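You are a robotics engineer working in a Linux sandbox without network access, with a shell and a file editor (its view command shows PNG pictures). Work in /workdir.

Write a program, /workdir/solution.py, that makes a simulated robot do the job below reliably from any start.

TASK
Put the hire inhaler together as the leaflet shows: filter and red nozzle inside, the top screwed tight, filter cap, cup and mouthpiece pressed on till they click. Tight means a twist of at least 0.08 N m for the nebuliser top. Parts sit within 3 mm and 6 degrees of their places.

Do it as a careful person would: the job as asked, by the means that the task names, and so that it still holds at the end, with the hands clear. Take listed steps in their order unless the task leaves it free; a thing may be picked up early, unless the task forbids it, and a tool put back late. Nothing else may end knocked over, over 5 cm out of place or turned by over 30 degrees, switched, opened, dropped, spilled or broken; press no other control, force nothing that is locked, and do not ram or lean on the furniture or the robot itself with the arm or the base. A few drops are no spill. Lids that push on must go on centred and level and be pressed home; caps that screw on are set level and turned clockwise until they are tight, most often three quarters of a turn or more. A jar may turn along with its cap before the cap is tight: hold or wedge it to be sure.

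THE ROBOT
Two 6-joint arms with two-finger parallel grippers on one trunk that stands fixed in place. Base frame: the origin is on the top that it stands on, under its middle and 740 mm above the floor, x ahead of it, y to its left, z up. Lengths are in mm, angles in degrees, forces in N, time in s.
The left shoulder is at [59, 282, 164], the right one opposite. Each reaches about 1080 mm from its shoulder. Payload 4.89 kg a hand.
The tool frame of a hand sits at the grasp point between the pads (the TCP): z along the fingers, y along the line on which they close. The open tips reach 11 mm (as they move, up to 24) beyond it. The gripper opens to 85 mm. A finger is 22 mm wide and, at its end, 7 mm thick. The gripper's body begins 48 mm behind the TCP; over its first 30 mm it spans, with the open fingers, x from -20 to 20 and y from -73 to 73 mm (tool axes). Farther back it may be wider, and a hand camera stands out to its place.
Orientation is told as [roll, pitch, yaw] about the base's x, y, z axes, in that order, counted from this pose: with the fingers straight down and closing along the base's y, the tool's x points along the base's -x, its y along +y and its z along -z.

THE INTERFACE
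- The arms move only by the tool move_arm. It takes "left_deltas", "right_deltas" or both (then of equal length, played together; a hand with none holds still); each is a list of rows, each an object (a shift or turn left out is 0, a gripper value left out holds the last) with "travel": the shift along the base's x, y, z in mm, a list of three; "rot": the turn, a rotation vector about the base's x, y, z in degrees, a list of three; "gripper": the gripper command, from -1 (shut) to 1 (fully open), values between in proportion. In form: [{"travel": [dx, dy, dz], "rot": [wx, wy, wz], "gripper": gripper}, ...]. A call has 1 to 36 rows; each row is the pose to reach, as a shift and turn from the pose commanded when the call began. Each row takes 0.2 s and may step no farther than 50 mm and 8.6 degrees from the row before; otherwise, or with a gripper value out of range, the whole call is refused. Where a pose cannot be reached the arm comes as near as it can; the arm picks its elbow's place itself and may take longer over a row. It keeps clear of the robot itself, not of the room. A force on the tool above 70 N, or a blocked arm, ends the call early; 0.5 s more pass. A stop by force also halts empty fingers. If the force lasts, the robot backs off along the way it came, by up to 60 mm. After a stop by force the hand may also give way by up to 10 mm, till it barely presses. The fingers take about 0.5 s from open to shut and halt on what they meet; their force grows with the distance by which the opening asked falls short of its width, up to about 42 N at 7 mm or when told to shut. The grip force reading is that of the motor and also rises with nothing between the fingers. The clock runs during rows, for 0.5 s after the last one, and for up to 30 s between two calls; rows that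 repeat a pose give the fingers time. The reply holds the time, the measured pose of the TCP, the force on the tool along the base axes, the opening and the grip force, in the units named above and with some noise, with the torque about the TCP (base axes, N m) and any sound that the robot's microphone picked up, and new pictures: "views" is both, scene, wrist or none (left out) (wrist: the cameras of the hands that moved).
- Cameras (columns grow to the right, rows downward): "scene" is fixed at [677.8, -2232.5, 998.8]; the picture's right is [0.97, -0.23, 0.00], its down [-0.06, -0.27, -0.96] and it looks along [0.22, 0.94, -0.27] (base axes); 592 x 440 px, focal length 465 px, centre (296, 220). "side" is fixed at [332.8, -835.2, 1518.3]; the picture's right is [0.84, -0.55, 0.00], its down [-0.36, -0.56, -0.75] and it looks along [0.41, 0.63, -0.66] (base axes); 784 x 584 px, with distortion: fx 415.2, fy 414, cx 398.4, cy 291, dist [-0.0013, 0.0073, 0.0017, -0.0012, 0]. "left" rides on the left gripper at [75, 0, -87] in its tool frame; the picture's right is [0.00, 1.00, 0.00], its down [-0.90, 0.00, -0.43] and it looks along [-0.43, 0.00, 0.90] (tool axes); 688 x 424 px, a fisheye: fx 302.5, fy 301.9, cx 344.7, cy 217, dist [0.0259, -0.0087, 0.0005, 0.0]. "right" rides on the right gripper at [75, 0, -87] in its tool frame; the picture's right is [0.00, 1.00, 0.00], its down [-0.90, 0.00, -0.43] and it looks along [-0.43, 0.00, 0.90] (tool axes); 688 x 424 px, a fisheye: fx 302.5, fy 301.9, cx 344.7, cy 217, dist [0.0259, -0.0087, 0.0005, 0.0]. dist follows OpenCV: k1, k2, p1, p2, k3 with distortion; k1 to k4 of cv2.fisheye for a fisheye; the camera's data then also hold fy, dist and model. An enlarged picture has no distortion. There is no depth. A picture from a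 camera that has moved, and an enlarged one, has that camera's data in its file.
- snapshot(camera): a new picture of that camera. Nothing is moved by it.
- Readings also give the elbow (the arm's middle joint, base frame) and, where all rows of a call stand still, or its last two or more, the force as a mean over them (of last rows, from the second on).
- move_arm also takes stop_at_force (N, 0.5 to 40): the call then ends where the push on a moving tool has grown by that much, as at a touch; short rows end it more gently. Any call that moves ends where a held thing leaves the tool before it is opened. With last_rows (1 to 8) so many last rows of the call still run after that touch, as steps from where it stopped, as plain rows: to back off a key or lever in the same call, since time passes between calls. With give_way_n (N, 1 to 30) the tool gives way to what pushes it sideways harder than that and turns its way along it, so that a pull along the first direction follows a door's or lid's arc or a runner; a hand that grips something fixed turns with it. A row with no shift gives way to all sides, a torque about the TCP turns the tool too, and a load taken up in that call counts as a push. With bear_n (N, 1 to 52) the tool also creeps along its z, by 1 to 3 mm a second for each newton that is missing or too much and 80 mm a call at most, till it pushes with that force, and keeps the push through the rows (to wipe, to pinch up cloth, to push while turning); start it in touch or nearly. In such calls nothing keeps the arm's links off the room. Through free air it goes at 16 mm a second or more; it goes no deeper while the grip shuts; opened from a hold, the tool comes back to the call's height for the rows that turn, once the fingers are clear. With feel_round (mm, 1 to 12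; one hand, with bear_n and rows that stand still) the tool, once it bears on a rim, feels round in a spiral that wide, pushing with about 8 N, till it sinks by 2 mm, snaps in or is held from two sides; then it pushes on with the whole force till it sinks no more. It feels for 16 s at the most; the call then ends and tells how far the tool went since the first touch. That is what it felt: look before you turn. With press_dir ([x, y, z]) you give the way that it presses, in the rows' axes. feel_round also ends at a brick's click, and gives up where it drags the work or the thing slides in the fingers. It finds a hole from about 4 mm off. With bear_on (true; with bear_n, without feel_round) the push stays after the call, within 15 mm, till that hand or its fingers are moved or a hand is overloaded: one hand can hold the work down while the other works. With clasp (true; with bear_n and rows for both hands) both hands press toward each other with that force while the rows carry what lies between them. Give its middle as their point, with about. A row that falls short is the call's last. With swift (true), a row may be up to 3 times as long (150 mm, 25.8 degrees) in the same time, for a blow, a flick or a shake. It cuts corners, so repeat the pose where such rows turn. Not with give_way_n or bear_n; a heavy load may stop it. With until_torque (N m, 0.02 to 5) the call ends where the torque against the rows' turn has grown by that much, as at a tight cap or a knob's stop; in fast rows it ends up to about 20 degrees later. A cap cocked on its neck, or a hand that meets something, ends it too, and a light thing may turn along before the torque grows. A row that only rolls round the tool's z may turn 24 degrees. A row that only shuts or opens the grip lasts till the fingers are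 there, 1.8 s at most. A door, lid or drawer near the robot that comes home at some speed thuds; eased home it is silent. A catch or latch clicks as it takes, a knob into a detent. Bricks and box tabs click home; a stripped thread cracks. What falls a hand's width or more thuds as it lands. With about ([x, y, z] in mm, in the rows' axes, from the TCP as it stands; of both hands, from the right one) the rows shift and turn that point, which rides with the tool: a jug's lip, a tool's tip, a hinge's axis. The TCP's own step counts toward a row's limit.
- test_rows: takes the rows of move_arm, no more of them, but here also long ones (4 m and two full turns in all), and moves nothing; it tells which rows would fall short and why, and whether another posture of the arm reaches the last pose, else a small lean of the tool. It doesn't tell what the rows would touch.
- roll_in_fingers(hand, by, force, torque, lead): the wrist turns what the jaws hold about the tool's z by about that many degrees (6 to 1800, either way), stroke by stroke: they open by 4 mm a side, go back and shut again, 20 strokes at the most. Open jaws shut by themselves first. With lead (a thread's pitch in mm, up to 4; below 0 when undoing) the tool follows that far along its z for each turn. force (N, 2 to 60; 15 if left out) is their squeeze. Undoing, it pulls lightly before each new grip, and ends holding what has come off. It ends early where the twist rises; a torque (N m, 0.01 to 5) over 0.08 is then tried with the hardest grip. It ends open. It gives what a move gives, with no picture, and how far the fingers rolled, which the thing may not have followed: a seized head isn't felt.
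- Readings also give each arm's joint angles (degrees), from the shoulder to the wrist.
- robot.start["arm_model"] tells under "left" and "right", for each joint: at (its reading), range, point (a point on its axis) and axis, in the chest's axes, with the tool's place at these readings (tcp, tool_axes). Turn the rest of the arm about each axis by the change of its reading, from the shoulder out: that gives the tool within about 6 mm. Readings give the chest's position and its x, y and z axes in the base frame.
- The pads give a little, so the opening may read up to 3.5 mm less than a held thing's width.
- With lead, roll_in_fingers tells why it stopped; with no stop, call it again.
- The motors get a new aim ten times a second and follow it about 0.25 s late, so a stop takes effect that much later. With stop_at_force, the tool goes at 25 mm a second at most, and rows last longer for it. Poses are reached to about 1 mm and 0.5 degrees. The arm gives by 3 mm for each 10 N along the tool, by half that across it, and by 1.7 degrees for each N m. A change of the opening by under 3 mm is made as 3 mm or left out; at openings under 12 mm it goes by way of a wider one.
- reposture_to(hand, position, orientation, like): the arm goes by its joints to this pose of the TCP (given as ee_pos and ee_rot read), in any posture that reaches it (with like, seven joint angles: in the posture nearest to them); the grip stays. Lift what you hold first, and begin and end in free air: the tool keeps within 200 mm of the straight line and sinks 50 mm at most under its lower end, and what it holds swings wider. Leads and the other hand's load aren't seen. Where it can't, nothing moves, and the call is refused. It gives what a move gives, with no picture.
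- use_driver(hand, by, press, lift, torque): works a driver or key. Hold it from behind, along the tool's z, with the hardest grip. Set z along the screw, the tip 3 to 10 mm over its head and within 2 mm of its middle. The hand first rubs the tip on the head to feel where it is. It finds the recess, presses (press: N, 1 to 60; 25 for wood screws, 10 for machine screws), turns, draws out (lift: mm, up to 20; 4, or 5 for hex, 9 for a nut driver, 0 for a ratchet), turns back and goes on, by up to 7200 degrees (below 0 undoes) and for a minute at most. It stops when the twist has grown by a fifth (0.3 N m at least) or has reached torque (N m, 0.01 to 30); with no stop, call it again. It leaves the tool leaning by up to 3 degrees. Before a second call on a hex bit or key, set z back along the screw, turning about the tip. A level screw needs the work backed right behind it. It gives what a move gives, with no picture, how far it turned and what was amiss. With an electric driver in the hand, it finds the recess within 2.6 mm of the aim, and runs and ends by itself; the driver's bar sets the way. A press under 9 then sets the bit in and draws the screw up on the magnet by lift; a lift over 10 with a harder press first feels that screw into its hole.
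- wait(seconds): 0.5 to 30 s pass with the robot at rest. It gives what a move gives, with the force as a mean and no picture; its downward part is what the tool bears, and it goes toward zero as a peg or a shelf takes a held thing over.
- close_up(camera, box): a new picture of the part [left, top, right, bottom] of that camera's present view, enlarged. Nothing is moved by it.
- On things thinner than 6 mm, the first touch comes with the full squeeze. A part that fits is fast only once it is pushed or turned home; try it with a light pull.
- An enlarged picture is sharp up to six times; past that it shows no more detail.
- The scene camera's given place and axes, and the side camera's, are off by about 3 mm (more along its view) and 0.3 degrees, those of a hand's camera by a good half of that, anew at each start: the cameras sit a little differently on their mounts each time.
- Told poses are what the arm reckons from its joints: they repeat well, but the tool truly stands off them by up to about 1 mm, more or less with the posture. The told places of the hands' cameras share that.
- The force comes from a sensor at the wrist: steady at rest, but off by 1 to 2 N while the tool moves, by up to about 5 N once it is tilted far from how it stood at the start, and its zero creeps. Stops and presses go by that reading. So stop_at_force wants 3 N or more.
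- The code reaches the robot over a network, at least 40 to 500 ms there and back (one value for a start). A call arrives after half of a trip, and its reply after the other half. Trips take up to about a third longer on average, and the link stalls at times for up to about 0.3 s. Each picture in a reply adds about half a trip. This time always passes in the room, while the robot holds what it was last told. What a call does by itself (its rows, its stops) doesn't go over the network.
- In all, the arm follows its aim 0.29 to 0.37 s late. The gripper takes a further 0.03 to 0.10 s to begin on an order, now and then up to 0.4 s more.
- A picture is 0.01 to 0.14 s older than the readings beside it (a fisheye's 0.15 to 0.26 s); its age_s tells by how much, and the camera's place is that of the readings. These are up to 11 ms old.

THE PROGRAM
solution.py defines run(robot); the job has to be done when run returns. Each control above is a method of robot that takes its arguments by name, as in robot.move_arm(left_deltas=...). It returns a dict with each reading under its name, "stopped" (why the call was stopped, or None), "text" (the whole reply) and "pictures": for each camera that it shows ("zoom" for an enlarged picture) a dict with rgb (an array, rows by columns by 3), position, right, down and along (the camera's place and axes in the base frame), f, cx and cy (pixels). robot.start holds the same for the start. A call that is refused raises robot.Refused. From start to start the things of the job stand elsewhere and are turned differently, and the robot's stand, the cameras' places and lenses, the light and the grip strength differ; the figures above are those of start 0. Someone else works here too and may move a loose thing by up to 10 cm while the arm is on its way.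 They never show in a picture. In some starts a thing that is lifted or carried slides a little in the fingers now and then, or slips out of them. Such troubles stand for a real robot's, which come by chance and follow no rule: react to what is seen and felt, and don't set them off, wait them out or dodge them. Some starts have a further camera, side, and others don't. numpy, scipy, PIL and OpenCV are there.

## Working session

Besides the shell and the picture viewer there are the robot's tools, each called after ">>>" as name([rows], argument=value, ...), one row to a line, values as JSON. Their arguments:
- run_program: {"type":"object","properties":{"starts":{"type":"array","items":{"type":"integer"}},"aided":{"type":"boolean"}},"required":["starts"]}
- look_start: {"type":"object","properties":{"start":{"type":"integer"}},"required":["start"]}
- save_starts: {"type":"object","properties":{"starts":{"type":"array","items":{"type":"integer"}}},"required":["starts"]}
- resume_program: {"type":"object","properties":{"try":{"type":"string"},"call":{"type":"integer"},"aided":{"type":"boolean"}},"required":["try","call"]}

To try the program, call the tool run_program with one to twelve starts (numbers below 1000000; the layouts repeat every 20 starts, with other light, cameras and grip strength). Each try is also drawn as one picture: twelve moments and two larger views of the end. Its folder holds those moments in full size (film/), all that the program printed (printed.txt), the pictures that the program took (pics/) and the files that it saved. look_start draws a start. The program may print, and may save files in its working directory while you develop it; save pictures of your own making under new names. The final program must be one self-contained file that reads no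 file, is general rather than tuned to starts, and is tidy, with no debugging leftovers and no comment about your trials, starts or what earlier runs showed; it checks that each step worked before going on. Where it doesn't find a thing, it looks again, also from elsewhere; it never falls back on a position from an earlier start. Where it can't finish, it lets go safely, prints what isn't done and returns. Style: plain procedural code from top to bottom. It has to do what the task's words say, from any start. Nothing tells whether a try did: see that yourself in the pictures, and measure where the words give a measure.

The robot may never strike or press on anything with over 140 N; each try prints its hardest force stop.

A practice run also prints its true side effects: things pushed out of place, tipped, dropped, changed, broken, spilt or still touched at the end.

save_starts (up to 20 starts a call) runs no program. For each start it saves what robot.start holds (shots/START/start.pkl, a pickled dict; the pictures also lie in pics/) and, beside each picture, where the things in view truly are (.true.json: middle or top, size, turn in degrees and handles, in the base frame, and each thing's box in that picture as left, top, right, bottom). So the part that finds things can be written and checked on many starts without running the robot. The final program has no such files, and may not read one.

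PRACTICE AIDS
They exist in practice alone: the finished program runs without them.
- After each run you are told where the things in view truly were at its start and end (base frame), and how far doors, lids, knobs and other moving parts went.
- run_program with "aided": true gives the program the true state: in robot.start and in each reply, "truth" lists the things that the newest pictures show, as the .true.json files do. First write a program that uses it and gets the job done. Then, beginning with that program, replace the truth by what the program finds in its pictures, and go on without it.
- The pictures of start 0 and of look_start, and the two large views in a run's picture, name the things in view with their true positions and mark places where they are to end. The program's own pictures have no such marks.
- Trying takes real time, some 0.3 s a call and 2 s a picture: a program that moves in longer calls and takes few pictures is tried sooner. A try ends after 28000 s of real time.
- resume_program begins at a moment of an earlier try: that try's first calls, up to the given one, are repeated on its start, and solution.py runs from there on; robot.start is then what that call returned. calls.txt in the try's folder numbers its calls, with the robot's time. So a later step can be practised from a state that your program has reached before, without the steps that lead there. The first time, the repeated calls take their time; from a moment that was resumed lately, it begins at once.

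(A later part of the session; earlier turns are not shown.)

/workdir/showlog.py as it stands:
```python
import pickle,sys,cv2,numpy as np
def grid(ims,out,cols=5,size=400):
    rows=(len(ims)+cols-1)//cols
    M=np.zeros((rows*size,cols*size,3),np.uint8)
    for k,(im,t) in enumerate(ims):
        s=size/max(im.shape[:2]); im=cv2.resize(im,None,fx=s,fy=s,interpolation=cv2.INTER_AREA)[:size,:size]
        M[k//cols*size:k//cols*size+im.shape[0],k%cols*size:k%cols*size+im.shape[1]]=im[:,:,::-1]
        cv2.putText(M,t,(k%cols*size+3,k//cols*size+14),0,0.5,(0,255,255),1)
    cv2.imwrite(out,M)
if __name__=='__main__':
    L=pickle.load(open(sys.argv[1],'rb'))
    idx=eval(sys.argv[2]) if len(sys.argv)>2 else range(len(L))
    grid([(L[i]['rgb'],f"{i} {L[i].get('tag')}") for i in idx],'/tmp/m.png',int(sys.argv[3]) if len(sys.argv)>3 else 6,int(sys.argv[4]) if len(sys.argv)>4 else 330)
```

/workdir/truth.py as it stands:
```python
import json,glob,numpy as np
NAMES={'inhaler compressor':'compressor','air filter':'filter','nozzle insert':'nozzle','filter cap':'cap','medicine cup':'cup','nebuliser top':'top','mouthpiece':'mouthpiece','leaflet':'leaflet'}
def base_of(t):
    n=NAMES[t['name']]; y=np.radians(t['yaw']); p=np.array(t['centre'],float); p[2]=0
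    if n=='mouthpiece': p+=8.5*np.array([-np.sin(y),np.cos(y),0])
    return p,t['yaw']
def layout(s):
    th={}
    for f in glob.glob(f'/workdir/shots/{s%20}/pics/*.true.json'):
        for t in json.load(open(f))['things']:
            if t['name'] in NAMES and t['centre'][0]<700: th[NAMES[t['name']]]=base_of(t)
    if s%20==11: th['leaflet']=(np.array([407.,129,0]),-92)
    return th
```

```bash
cd /workdir && cat src/g_job.py; cat overlay.py; cat dev.py
```

```text
# ---------------------------------------------------------------- picking and fitting a part

def at_port(name):
    """What already stands at the port where a part belongs."""
    port = PARTS[name]["port"]
    return [n for n in ATTACHED if n == port or n in PARTS and PARTS[n]["port"] == port]


def plan_seat(hand, load):
    """(cost, pose) for hovering with a held part just above its place and a little past it, so that both show."""
    name, in_tool = load
    part, options = PARTS[name], []
    foot = at_height(PLACES[part["port"]][0], part["seat"])
    for yaw in range(0, 360, part.get("period", 10)):
        seat = chained((foot, PLACES["compressor"][1] @ turn(UP, yaw)), inverse(in_tool))
        hover = shifted(seat, (part["mouth"] - part["seat"] + 10) * UP - 30 * at_height(seat[1][:, 0], 0))
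        cost = risk(hand, [seat, hover], part["width"] + 14, ignore=[name, *at_port(name)], other_joints=PARKED[other(hand)])
        options.append((cost + 0.3 * roll_needed(hand, hover), hover))
    return min(options, key=lambda option: option[0])


def plan_pick(name):
    """The hand and the grasp that leave most room, both here and where the part goes."""
    part, pose, options = PARTS[name], PLACES[name], []
    for hand in HANDS:
        grasps = []
        for yaw in (90, 270) if name == "mouthpiece" else range(0, 360, 10):
            grasp = pose[0] + (part["grip"] + tip_reach(part["width"])) * UP, tool_axes(yaw_of(pose) + yaw)
            hover = at_height(grasp[0], 115), grasp[1]
            cost = risk(hand, [grasp, hover], part["width"] + 18, ignore=[name], other_joints=PARKED[other(hand)])
            cost += 300 * blocked_view(hover, pose[0]) + 0.3 * roll_needed(hand, hover)
            grasps.append((cost + 100 * is_parked(hand) + 200 * (hand not in MOUNTS), hand, grasp, hover))
        for cost, *choice in sorted(grasps, key=lambda g: g[0])[:12 if "period" in part else 1]:
            options.append((cost + plan_seat(hand, (name, chained(inverse(choice[1]), pose)))[0], *choice))
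    cost, *choice = min(options, key=lambda option: option[0])
    if cost == np.inf:
        raise Trouble(f"the {name} is out of reach")
    return choice


def hover_over(robot, name):
    """Bring a hand over a part until it is seen where it was expected. Returns the hand and the grasp."""
    for _ in range(5):
        hand, grasp, hover = plan_pick(name)
        expected = PLACES[name]
        take_over(robot, hand)
        set_opening(robot, hand, PARTS[name]["width"] + 18)
        travel(robot, hand, hover)
        if not confirm_part(robot, hand, name, expected, 14):
            find(robot, hand, [name])
            continue
        error = PLACES[name][0] - expected[0]
        askew = name == "mouthpiece" and abs(wrap(yaw_of(PLACES[name]) - yaw_of(expected))) > 4
        if np.linalg.norm(error) < 7 and not askew:
            return hand, shifted(grasp, error)
    raise Trouble(f"the {name} could not be measured")


def pick(robot, name):
    hand, grasp = hover_over(robot, name)
    width = PARTS[name]["width"]
    way = grasp[0] - tool_pose(hand)[0]
    rows = [(at_height(way, 0) + way[2] * t * UP, (0, 0, 0)) for t in np.linspace(0.1, 1, 20)]
    if send(robot, hand, rows + rows[-1:], stop_at_force=6):
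        raise Trouble(f"the fingers met something beside the {name}")
    set_opening(robot, hand, 0)
    if abs(opening(hand) - width) > 2.5:
        set_opening(robot, hand, width + 18)
        raise Trouble(f"the fingers did not get the {name}")
    HELD[hand] = name, chained(inverse(tool_pose(hand)), PLACES.pop(name))
    SOUNDS.clear()
    picture = close_picture(robot, hand, in_place(20 * UP, held_pose(hand)), 40)
    refit_held(hand, picture, (2, 2, 0.2, 0.2, 0.5, 3), [np.zeros(6)])
    shift(robot, hand, 25 * UP, 10)
    return hand


def refit_held(hand, picture, spread, starts):
    """Fit the held part's outline, preferring the least change in the fingers. Returns that change, or None."""
    name, expected, frame = HELD[hand][0], held_pose(hand), tool_pose(hand)[1]
    hidden, fits = cover_of(picture, hand, name), []
    for start in starts:
        change, support = solve(lambda x: [(picture, name, moved(expected, x, frame), hidden)], spread, start)
        fits.append((support - 0.01 * np.sum((change / spread) ** 2), change))
    support, change = max(fits, key=lambda fit: fit[0])
    if support < SEEN:
        return None
    HELD[hand] = name, chained(inverse(tool_pose(hand)), moved(expected, change, frame))
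    return change


def measure_held(robot, hand, picture):
    """Measure how the part sits between the pads; it may have slid or swung."""
    before = HELD[hand]
    change = refit_held(hand, picture, (0.3, 0.3, 0.7, 0.2, 0.7, 2), [np.zeros(6)])
    if change is None or np.linalg.norm(change[:3]) > 1:
        HELD[hand] = before
        starts = [np.array([0, 0, z, 0, swing, 0]) for z in (0, 3, 6, 9) for swing in (0, -8, 8, -16, 16)]
        if refit_held(hand, picture, (1, 0.3, 5, 0.3, 6, 3), starts) is None:
            raise Trouble(f"the {before[0]} could not be made out in the fingers")


def held_pose(hand):
    return chained(tool_pose(hand), HELD[hand][1])


def clicked():
    return any("snap" in sound or "click" in sound for sound in SOUNDS)


def bear(robot, hand, force, **options):
    """Push down with a force. Returns the height that the TCP gets to."""
    send(robot, hand, [((0, 0, 0), (0, 0, 0))] * 6, bear_n=force, press_dir=[0, 0, -1], **options)
    return tool_pose(hand)[0][2]


def set_in(robot, hand):
    """Carry the held part to its place, line it up, start it in and let go."""
    name = HELD[hand][0]
    part = PARTS[name]
    for _ in range(6):
        travel(robot, hand, plan_seat(hand, HELD[hand])[1])
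        target = at_height(PLACES[part["port"]][0], part["mouth"])
        picture = close_picture(robot, hand, (target + in_place(part["height"] * UP, held_pose(hand))) / 2, 48)
        measure_held(robot, hand, picture)
        twist = wrap(yaw_of(held_pose(hand)) - yaw_of(PLACES["compressor"]), part["period"]) if "period" in part else 0
        if not check_stack(robot, hand, picture, part["onto"]) or tilt(held_pose(hand)) > 2 or abs(twist) > 2.5:
            continue
        for above in (7, 3):
            shift(robot, hand, at_height(PLACES[part["port"]][0], part["mouth"] + above) - held_pose(hand)[0])
        shift(robot, hand, (part["seat"] - 2 - held_pose(hand)[0][2]) * UP, 1.5, stop_at_force=4)
        bear(robot, hand, 6 if name in ("nozzle", "top") else 18)
        if held_pose(hand)[0][2] > part["entered"]:
            bear(robot, hand, 12, feel_round=4)
        foot = held_pose(hand)[0][2]
        if foot < part["entered"]:
            PLACES[name] = at_height(PLACES[part["port"]][0], foot), turn(UP, yaw_of(held_pose(hand)))
            ATTACHED.append(name)
            del HELD[hand]
            set_opening(robot, hand, part["width"] + 14)
            return
        shift(robot, hand, (part["mouth"] + 10 - foot) * UP, 8)
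    raise Trouble(f"the {name} would not go in")


def over_stack(robot, hand, height, width):
    """Stand the hand upright over the newest part, with the TCP at a height, turned as little as there is room for."""
    name = ATTACHED[-1]
    poses = [(at_height(PLACES[name][0], height), tool_axes(yaw_of(tool_pose(hand)) + yaw)) for yaw in range(0, 360, 10)]
    travel(robot, hand, min(poses, key=lambda p: risk(hand, [p], width, ignore=at_port(name)) + roll_needed(hand, p)))


def press_home(robot, hand, name):
    """Press a part down with the fingertips, on its rim if it is the cup, and feel how high it then stands."""
    part = PARTS[name]
    width = 22 if name == "cup" else 0
    home = part["seat"] + part["height"] + tip_reach(width)
    must_click = name in ("cap", "cup", "mouthpiece")
    above = PLACES[name][0][2] - part["seat"] + 8
    shift(robot, hand, max(home + above - tool_pose(hand)[0][2], 0) * UP, 15)
    over_stack(robot, hand, home + above, width)
    set_opening(robot, hand, width)
    shift(robot, hand, -(above + 3) * UP, 1.5, stop_at_force=4)
    for force in (10, 25, 38, 52)[must_click:]:
        height = bear(robot, hand, force)
        if height < home + 1.2 and (clicked() or not must_click):
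            break
    shift(robot, hand, 25 * UP)
    if abs(height - home) > 1.8 or must_click and not clicked():
        raise Trouble(f"the {name} has not gone home")
    PLACES[name] = at_height(PLACES[name][0], part["seat"]), PLACES[name][1]
    shift(robot, hand, -30 * at_height(tool_pose(hand)[1][:, 0], 0))
    picture = close_picture(robot, hand, in_place(part["height"] / 2 * UP, PLACES[name]), 45)
    measure(picture, name, [PLACES[name]], cover_of(picture, hand, name), 3, (1, 1, 0.5, 0, 0, 5 * ("period" in part)))


# ---------------------------------------------------------------- screwing the top on

SCREW_HEIGHT = 144.5    # of the TCP, with the pads on the top's band and clear of a hand that holds the cup
TIGHT, FAST = 0.08, 0.23    # N m: the twist that is asked for, and one that only the thread's end resists


def plan_strokes(hand, **scene):
    """(cost, first yaw, degrees) of the best clockwise stroke for a hand that stands on the top."""
    position = at_height(PLACES["top"][0], SCREW_HEIGHT)
    poses = [(position, tool_axes(yaw)) for yaw in range(0, 360, 10)]
    risks = [risk(hand, [pose], 56, ignore=at_port("top"), **scene) for pose in poses]
    rolls = [joints_for(hand, *pose)[5] if r < np.inf else 0 for pose, r in zip(poses, risks)]
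    return min((max(risks[k - j] for j in range(steps + 1)) - 12 * steps, 10 * k, 10 * steps)
               for k in range(36) for steps in range(3, 17) if abs(rolls[k] - rolls[k - steps]) < 10 * steps + 15)


def screw(robot, hand, degrees):
    """Turn the top clockwise, stroke by stroke, until it stands fast. Returns the twist that it ended at."""
    _, yaw, stroke = plan_strokes(hand)
    grip = at_height(PLACES["top"][0], SCREW_HEIGHT), tool_axes(yaw)
    for _ in range(-(-degrees // stroke)):
        way = swing_between(hand, joints_of(hand), joints_for(hand, *grip))
        if follow(robot, hand, [arm_frames(hand, joints)[:2] for joints in way[:-1]] + [grip]):
            raise Trouble("the hand met something beside the top")
        rest = READINGS[hand + "_moment"][2]
        set_opening(robot, hand, 39)
        if abs(opening(hand) - PARTS["top"]["width"]) > 3:
            raise Trouble("the fingers did not get the top")
        rows = [(-(1.2 + angle / 120) * UP, -angle * UP) for angle in np.linspace(0, stroke, 36)[::1 + (stroke < 90)]]
        stopped = send(robot, hand, rows, until_torque=0.2)
        for _ in range(8 if stopped else 0):
            if READINGS[hand + "_moment"][2] - rest > FAST:
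                break
            send(robot, hand, [((0, 0, 0), -1.5 * UP)] * 2)
        twist = READINGS[hand + "_moment"][2] - rest
        set_opening(robot, hand, 56)
        if twist > FAST:
            break
    return twist


def plan_hold():
    """The hand, with its grip and its way in, that can hold the cup from the side while the other one turns."""
    options = []
    for hand in HANDS:
        for yaw in range(0, 360, 10):
            axes = tool_axes(yaw, 70)
            hold = at_height(PLACES["cup"][0], 96) - 10 * axes[:, 2], axes
            before = shifted(hold, -65 * axes[:, 2])
            cost = risk(hand, [hold, before], 60, ignore=at_port("top"), other_joints=PARKED[other(hand)])
            options.append((cost, hand, hold, before))
    options = [(cost + plan_strokes(other(hand), other_joints=joints_for(hand, *hold))[0], hand, hold, before)
               for cost, hand, hold, before in sorted(options, key=lambda option: option[0])[:16] if cost < np.inf]
    cost, *choice = min(options, key=lambda option: option[0], default=[np.inf])
    if cost == np.inf:
        raise Trouble("the cup cannot be held from any side")
    return choice


def tighten(robot):
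    """Hold the cup with one hand and turn the top tight with the other."""
    holder, hold, before = plan_hold()
    turner = other(holder)
    park(robot, turner)
    set_opening(robot, holder, 60)
    travel(robot, holder, before)
    close_picture(robot, holder, at_height(hold[0], 120), 55)
    try:
        if shift(robot, holder, hold[0] - tool_pose(holder)[0], 4.5, stop_at_force=7):
            raise Trouble("the hand met something beside the cup")
        set_opening(robot, holder, 27)
        if abs(opening(holder) - PARTS["cup"]["width"]) > 3:
            raise Trouble("the fingers did not get the cup")
        set_opening(robot, turner, 56)
        travel(robot, turner, (at_height(PLACES["top"][0], SCREW_HEIGHT + 50), tool_axes(plan_strokes(turner)[1])))
        if shift(robot, turner, at_height(PLACES["top"][0], SCREW_HEIGHT) - tool_pose(turner)[0], 4, stop_at_force=7):
            raise Trouble("the hand met something beside the top")
        if screw(robot, turner, 720) < TIGHT + 0.04:
            raise Trouble("the top does not get tight")
    finally:
        set_opening(robot, turner, 56)
        shift(robot, turner, max(SCREW_HEIGHT + 60 - tool_pose(turner)[0][2], 0) * UP, 20)
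        park(robot, turner)
        set_opening(robot, holder, 60)
        shift(robot, holder, before[0] - tool_pose(holder)[0], 20)
    PLACES["top"] = at_height(PLACES["top"][0], PARTS["top"]["seat"]), PLACES["top"][1]


# ---------------------------------------------------------------- the job

def fit_part(robot, name):
    """One try at a part, from wherever the last try ended."""
    hand = next(iter(HELD), None) or next((h for h in HANDS if not is_parked(h)), HANDS[0])
    if name not in ATTACHED:
        if not HELD:
            hand = pick(robot, name)
        set_in(robot, hand)
        if name == "top":
            screw(robot, hand, 480)
            PLACES["top"] = at_height(PLACES["top"][0], 116.5), PLACES["top"][1]
            shift(robot, hand, 45 * UP, 15)
    if name == "top":
        tighten(robot)
    else:
        press_home(robot, hand, name)


def back_off(robot):
    """After trouble: forget a part that is gone from the fingers and raise the hands a little."""
    for hand in HANDS:
        if hand in HELD and abs(opening(hand) - PARTS[HELD[hand][0]]["width"]) > 3:
            name = HELD.pop(hand)[0]
            shift(robot, hand, 50 * UP, 15)
            set_opening(robot, hand, 85)
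            find(robot, hand, [name])
        elif tool_pose(hand)[0][2] < 260:
            shift(robot, hand, 50 * UP, 15)


def run(robot):
    note(robot.start)
    PLACES.update({"compressor": (np.array([0, 0, -1000.0]), np.eye(3))})
    PLACES.update({port: (in_place(offset, PLACES["compressor"]), np.eye(3)) for port, offset in PORTS.items()})
    ATTACHED.extend(PORTS)
    to_do = list(PARTS)
    try:
        for hand in HANDS:
            rise_from_start(robot, hand)
        find(robot, HANDS[0], ["compressor", "leaflet", "top", "cup", "nozzle", "mouthpiece", "cap", "filter"])
        troubles = 0
        while to_do:
            try:
                fit_part(robot, to_do[0])
                to_do, troubles = to_do[1:], 0
            except Trouble as why:
                troubles += 1
                if troubles > 3:
                    raise
                print(f"Trying again: {why}.")
                back_off(robot)
    except Trouble as why:
        print(f"Stopping: {why}. Not done: {', '.join(to_do)}.")
    for hand in HANDS:
        park(robot, hand)


# ================================================================ DEV OVERLAY
import pickle, time, traceback
np.set_printoptions(precision=1, suppress=True, linewidth=200)
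_LOG = []; _TRUE = {}
_N = {'inhaler compressor':'compressor','air filter':'filter','nozzle insert':'nozzle','filter cap':'cap','medicine cup':'cup','nebuliser top':'top','mouthpiece':'mouthpiece','leaflet':'leaflet'}
def _t(): return f"[{_R.n:3d} {READINGS.get('time_s',0):5.0f}s]"
class _Robot:
    def __init__(s, r): s.r = r; s.start = r.start; s.Refused = r.Refused; s.n = 0
    def __getattr__(s, k):
        def call(**kw):
            s.n += 1
            r = getattr(s.r, k)(**kw)
            for t in r.get('truth') or []:
                n = _N.get(t['name'])
                if n and t['centre'][0] < 800:
                    v = (*t['centre'], t['yaw'], t['tilt'])
                    if n in _TRUE and np.abs(np.subtract(v, _TRUE[n])).max() > 0.5: print(_t(), '      TRUE', n, v)
                    _TRUE[n] = v
            for c, p in (r.get('pictures') or {}).items():
                q = {a: b for a, b in p.items() if a != 'rgb'}
                q.update(jpg=cv2.imencode('.jpg', p['rgb'], [cv2.IMWRITE_JPEG_QUALITY, 97, cv2.IMWRITE_JPEG_SAMPLING_FACTOR, cv2.IMWRITE_JPEG_SAMPLING_FACTOR_444])[1], call=s.n, hand=kw.get('camera'), truth=dict(_TRUE), fits=[],
                         state=pickle.dumps(dict(READINGS={a: b for a, b in READINGS.items() if a not in ('pictures', 'truth')}, PLACES=PLACES, ATTACHED=ATTACHED, HELD=HELD, MOUNTS=MOUNTS, PARKED=PARKED)))
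                p['index'] = len(_LOG); _LOG.append(q)
            heard = [l for l in r['text'].splitlines() if l.startswith('heard')]
            if heard or (r.get('stopped') and 'as much as was asked' not in r['stopped']): print(_t(), '   **', k, heard, r.get('stopped'))
            return r
        return call
def _wrap(name, show):
    f = globals()[name]
    def g(*a, **k):
        r = f(*a, **k); show(r, *a, **k); return r
    globals()[name] = g
def _measure(r, picture, name, guesses, *a):
    _LOG[picture['index']]['fits'].append((name, r[0], r[1], guesses[0], a[1:]))
    if _VERBOSE or r[1] < 0.75 or name in ATTACHED and name in PARTS: print(_t(), f"   pic {picture['index']} {name} {r[0][0]} d {r[0][0]-guesses[0][0]} yaw {yaw_of(r[0]):.1f} tilt {tilt(r[0]):.1f} sup {r[1]:.2f}")
_VERBOSE = False
_wrap('measure', _measure)
_wrap('calibrate', lambda r, robot, hand: print(_t(), 'calibrated', hand, MOUNTS[hand].round(2).tolist(), PLACES['compressor'][0], round(yaw_of(PLACES['compressor']), 1)))
_wrap('find_in_view', lambda r, robot, names: print(_t(), 'found', ' '.join(f"{n} {PLACES[n][0][:2].round().tolist()} {yaw_of(PLACES[n]):.0f}/{tilt(PLACES[n]):.0f}" for n in names if n not in r), 'MISSING' * bool(r), *r))
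_wrap('pick', lambda r, robot, name: print(_t(), 'picked', name, r, f"yaw {yaw_of(tool_pose(r))+180:.0f} w {opening(r)}"))
def _held(r, hand, picture, spread, starts):
    n, p = HELD[hand]; _LOG[picture['index']]['fits'].append((n, held_pose(hand), _S[-1], None, None))
    print(_t(), f"   pic {picture['index']} held", n, 'loose' * (len(starts) > 1), r, 'at', held_pose(hand)[0], f"tilt {tilt(held_pose(hand)):.1f} sup {max(_S[-len(starts):]):.2f}")
_S = []
_wrap('solve', lambda r, *a: _S.append(r[1]))
_wrap('refit_held', _held)
_F = []
_wrap('send', lambda r, robot, hand, rows, **k: _F.append((tool_pose(hand)[0][2], *READINGS[hand + '_wrist_force'], READINGS[hand + '_moment'][2], r)))
def _bear(r, robot, hand, force, **k):
    base = (held_pose(hand)[0][2] - tool_pose(hand)[0][2]) if hand in HELD else -tip_reach(opening(hand)) - PARTS[ATTACHED[-1]]['height']
    print(_t(), '   bear', force, k, 'grip' if hand in HELD else 'tips', ' '.join(f"{f[0]+base:.1f}:{f[3]:.0f}({np.hypot(f[1],f[2]):.0f})" for f in _F[-2:]), _F[-1][5] or '')
    if _VERBOSE: print(READINGS['text'])
_wrap('bear', _bear)
_screw = screw
def screw(robot, hand, d):
    _F.clear(); r = _screw(robot, hand, d)
    print(_t(), '   screw', hand, plan_strokes(hand), round(r, 2), ' '.join(f"{f[3]:.0f}N/{f[4]:.2f}{'!' * bool(f[5])}" for f in _F)); return r
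_wrap('plan_hold', lambda r: print(_t(), '   hold', r[0], round(heading(r[1][1][:, 2])), round(risk(r[0], r[1:], 60, ignore=at_port('top'), other_joints=PARKED[other(r[0])]))))
_run = run
def run(robot):
    global _R
    _R = _Robot(robot); t = time.time()
    try: _run(_R)
    except Exception: print(traceback.format_exc())
    print(_t(), 'END', f"cpu {time.process_time():.0f} real {time.time()-t:.0f}")
    pickle.dump(_LOG, open('log.pkl', 'wb'))
import pickle,glob,re,time,sys,os
os.chdir('/workdir')
exec(''.join(open(f).read() for f in sorted(glob.glob('src/*.py'))))
from truth import layout
from showlog import grid
np.set_printoptions(precision=2,suppress=True,linewidth=200)
def drawn(p,items,hidden=None):
    im=p['rgb'].copy()
    if hidden is None: hidden=np.zeros(im.shape[:2],bool)
    im[hidden]=im[hidden]*0.8+np.array([40,0,0])
    for n,pose in items:
        for u in outline(p,n,pose,hidden)[1]: cv2.circle(im,tuple(((u-.5)*8).astype(int)),12,(255,255,0),-1,cv2.LINE_AA,3)
    return im
def tilt(a): return np.degrees(np.arccos(np.clip(a[2,2],-1,1)))
def load(run):
    L=pickle.load(open((glob.glob(f'runs/{run}/log.pkl')+glob.glob(f'runs/{run}*/log.pkl'))[0],'rb'))
    return L
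def pic(L,i):
    q=dict(L[i]); q['rgb']=cv2.imdecode(q['jpg'],1); 
    st=pickle.loads(q['state'])
    for k,v in st.items():
        g=globals()[k]; g.clear(); (g.extend if isinstance(g,list) else g.update)(v)
    if q['hand'] in MOUNTS: q=corrected(q,MOUNTS[q['hand']])
    return q
```

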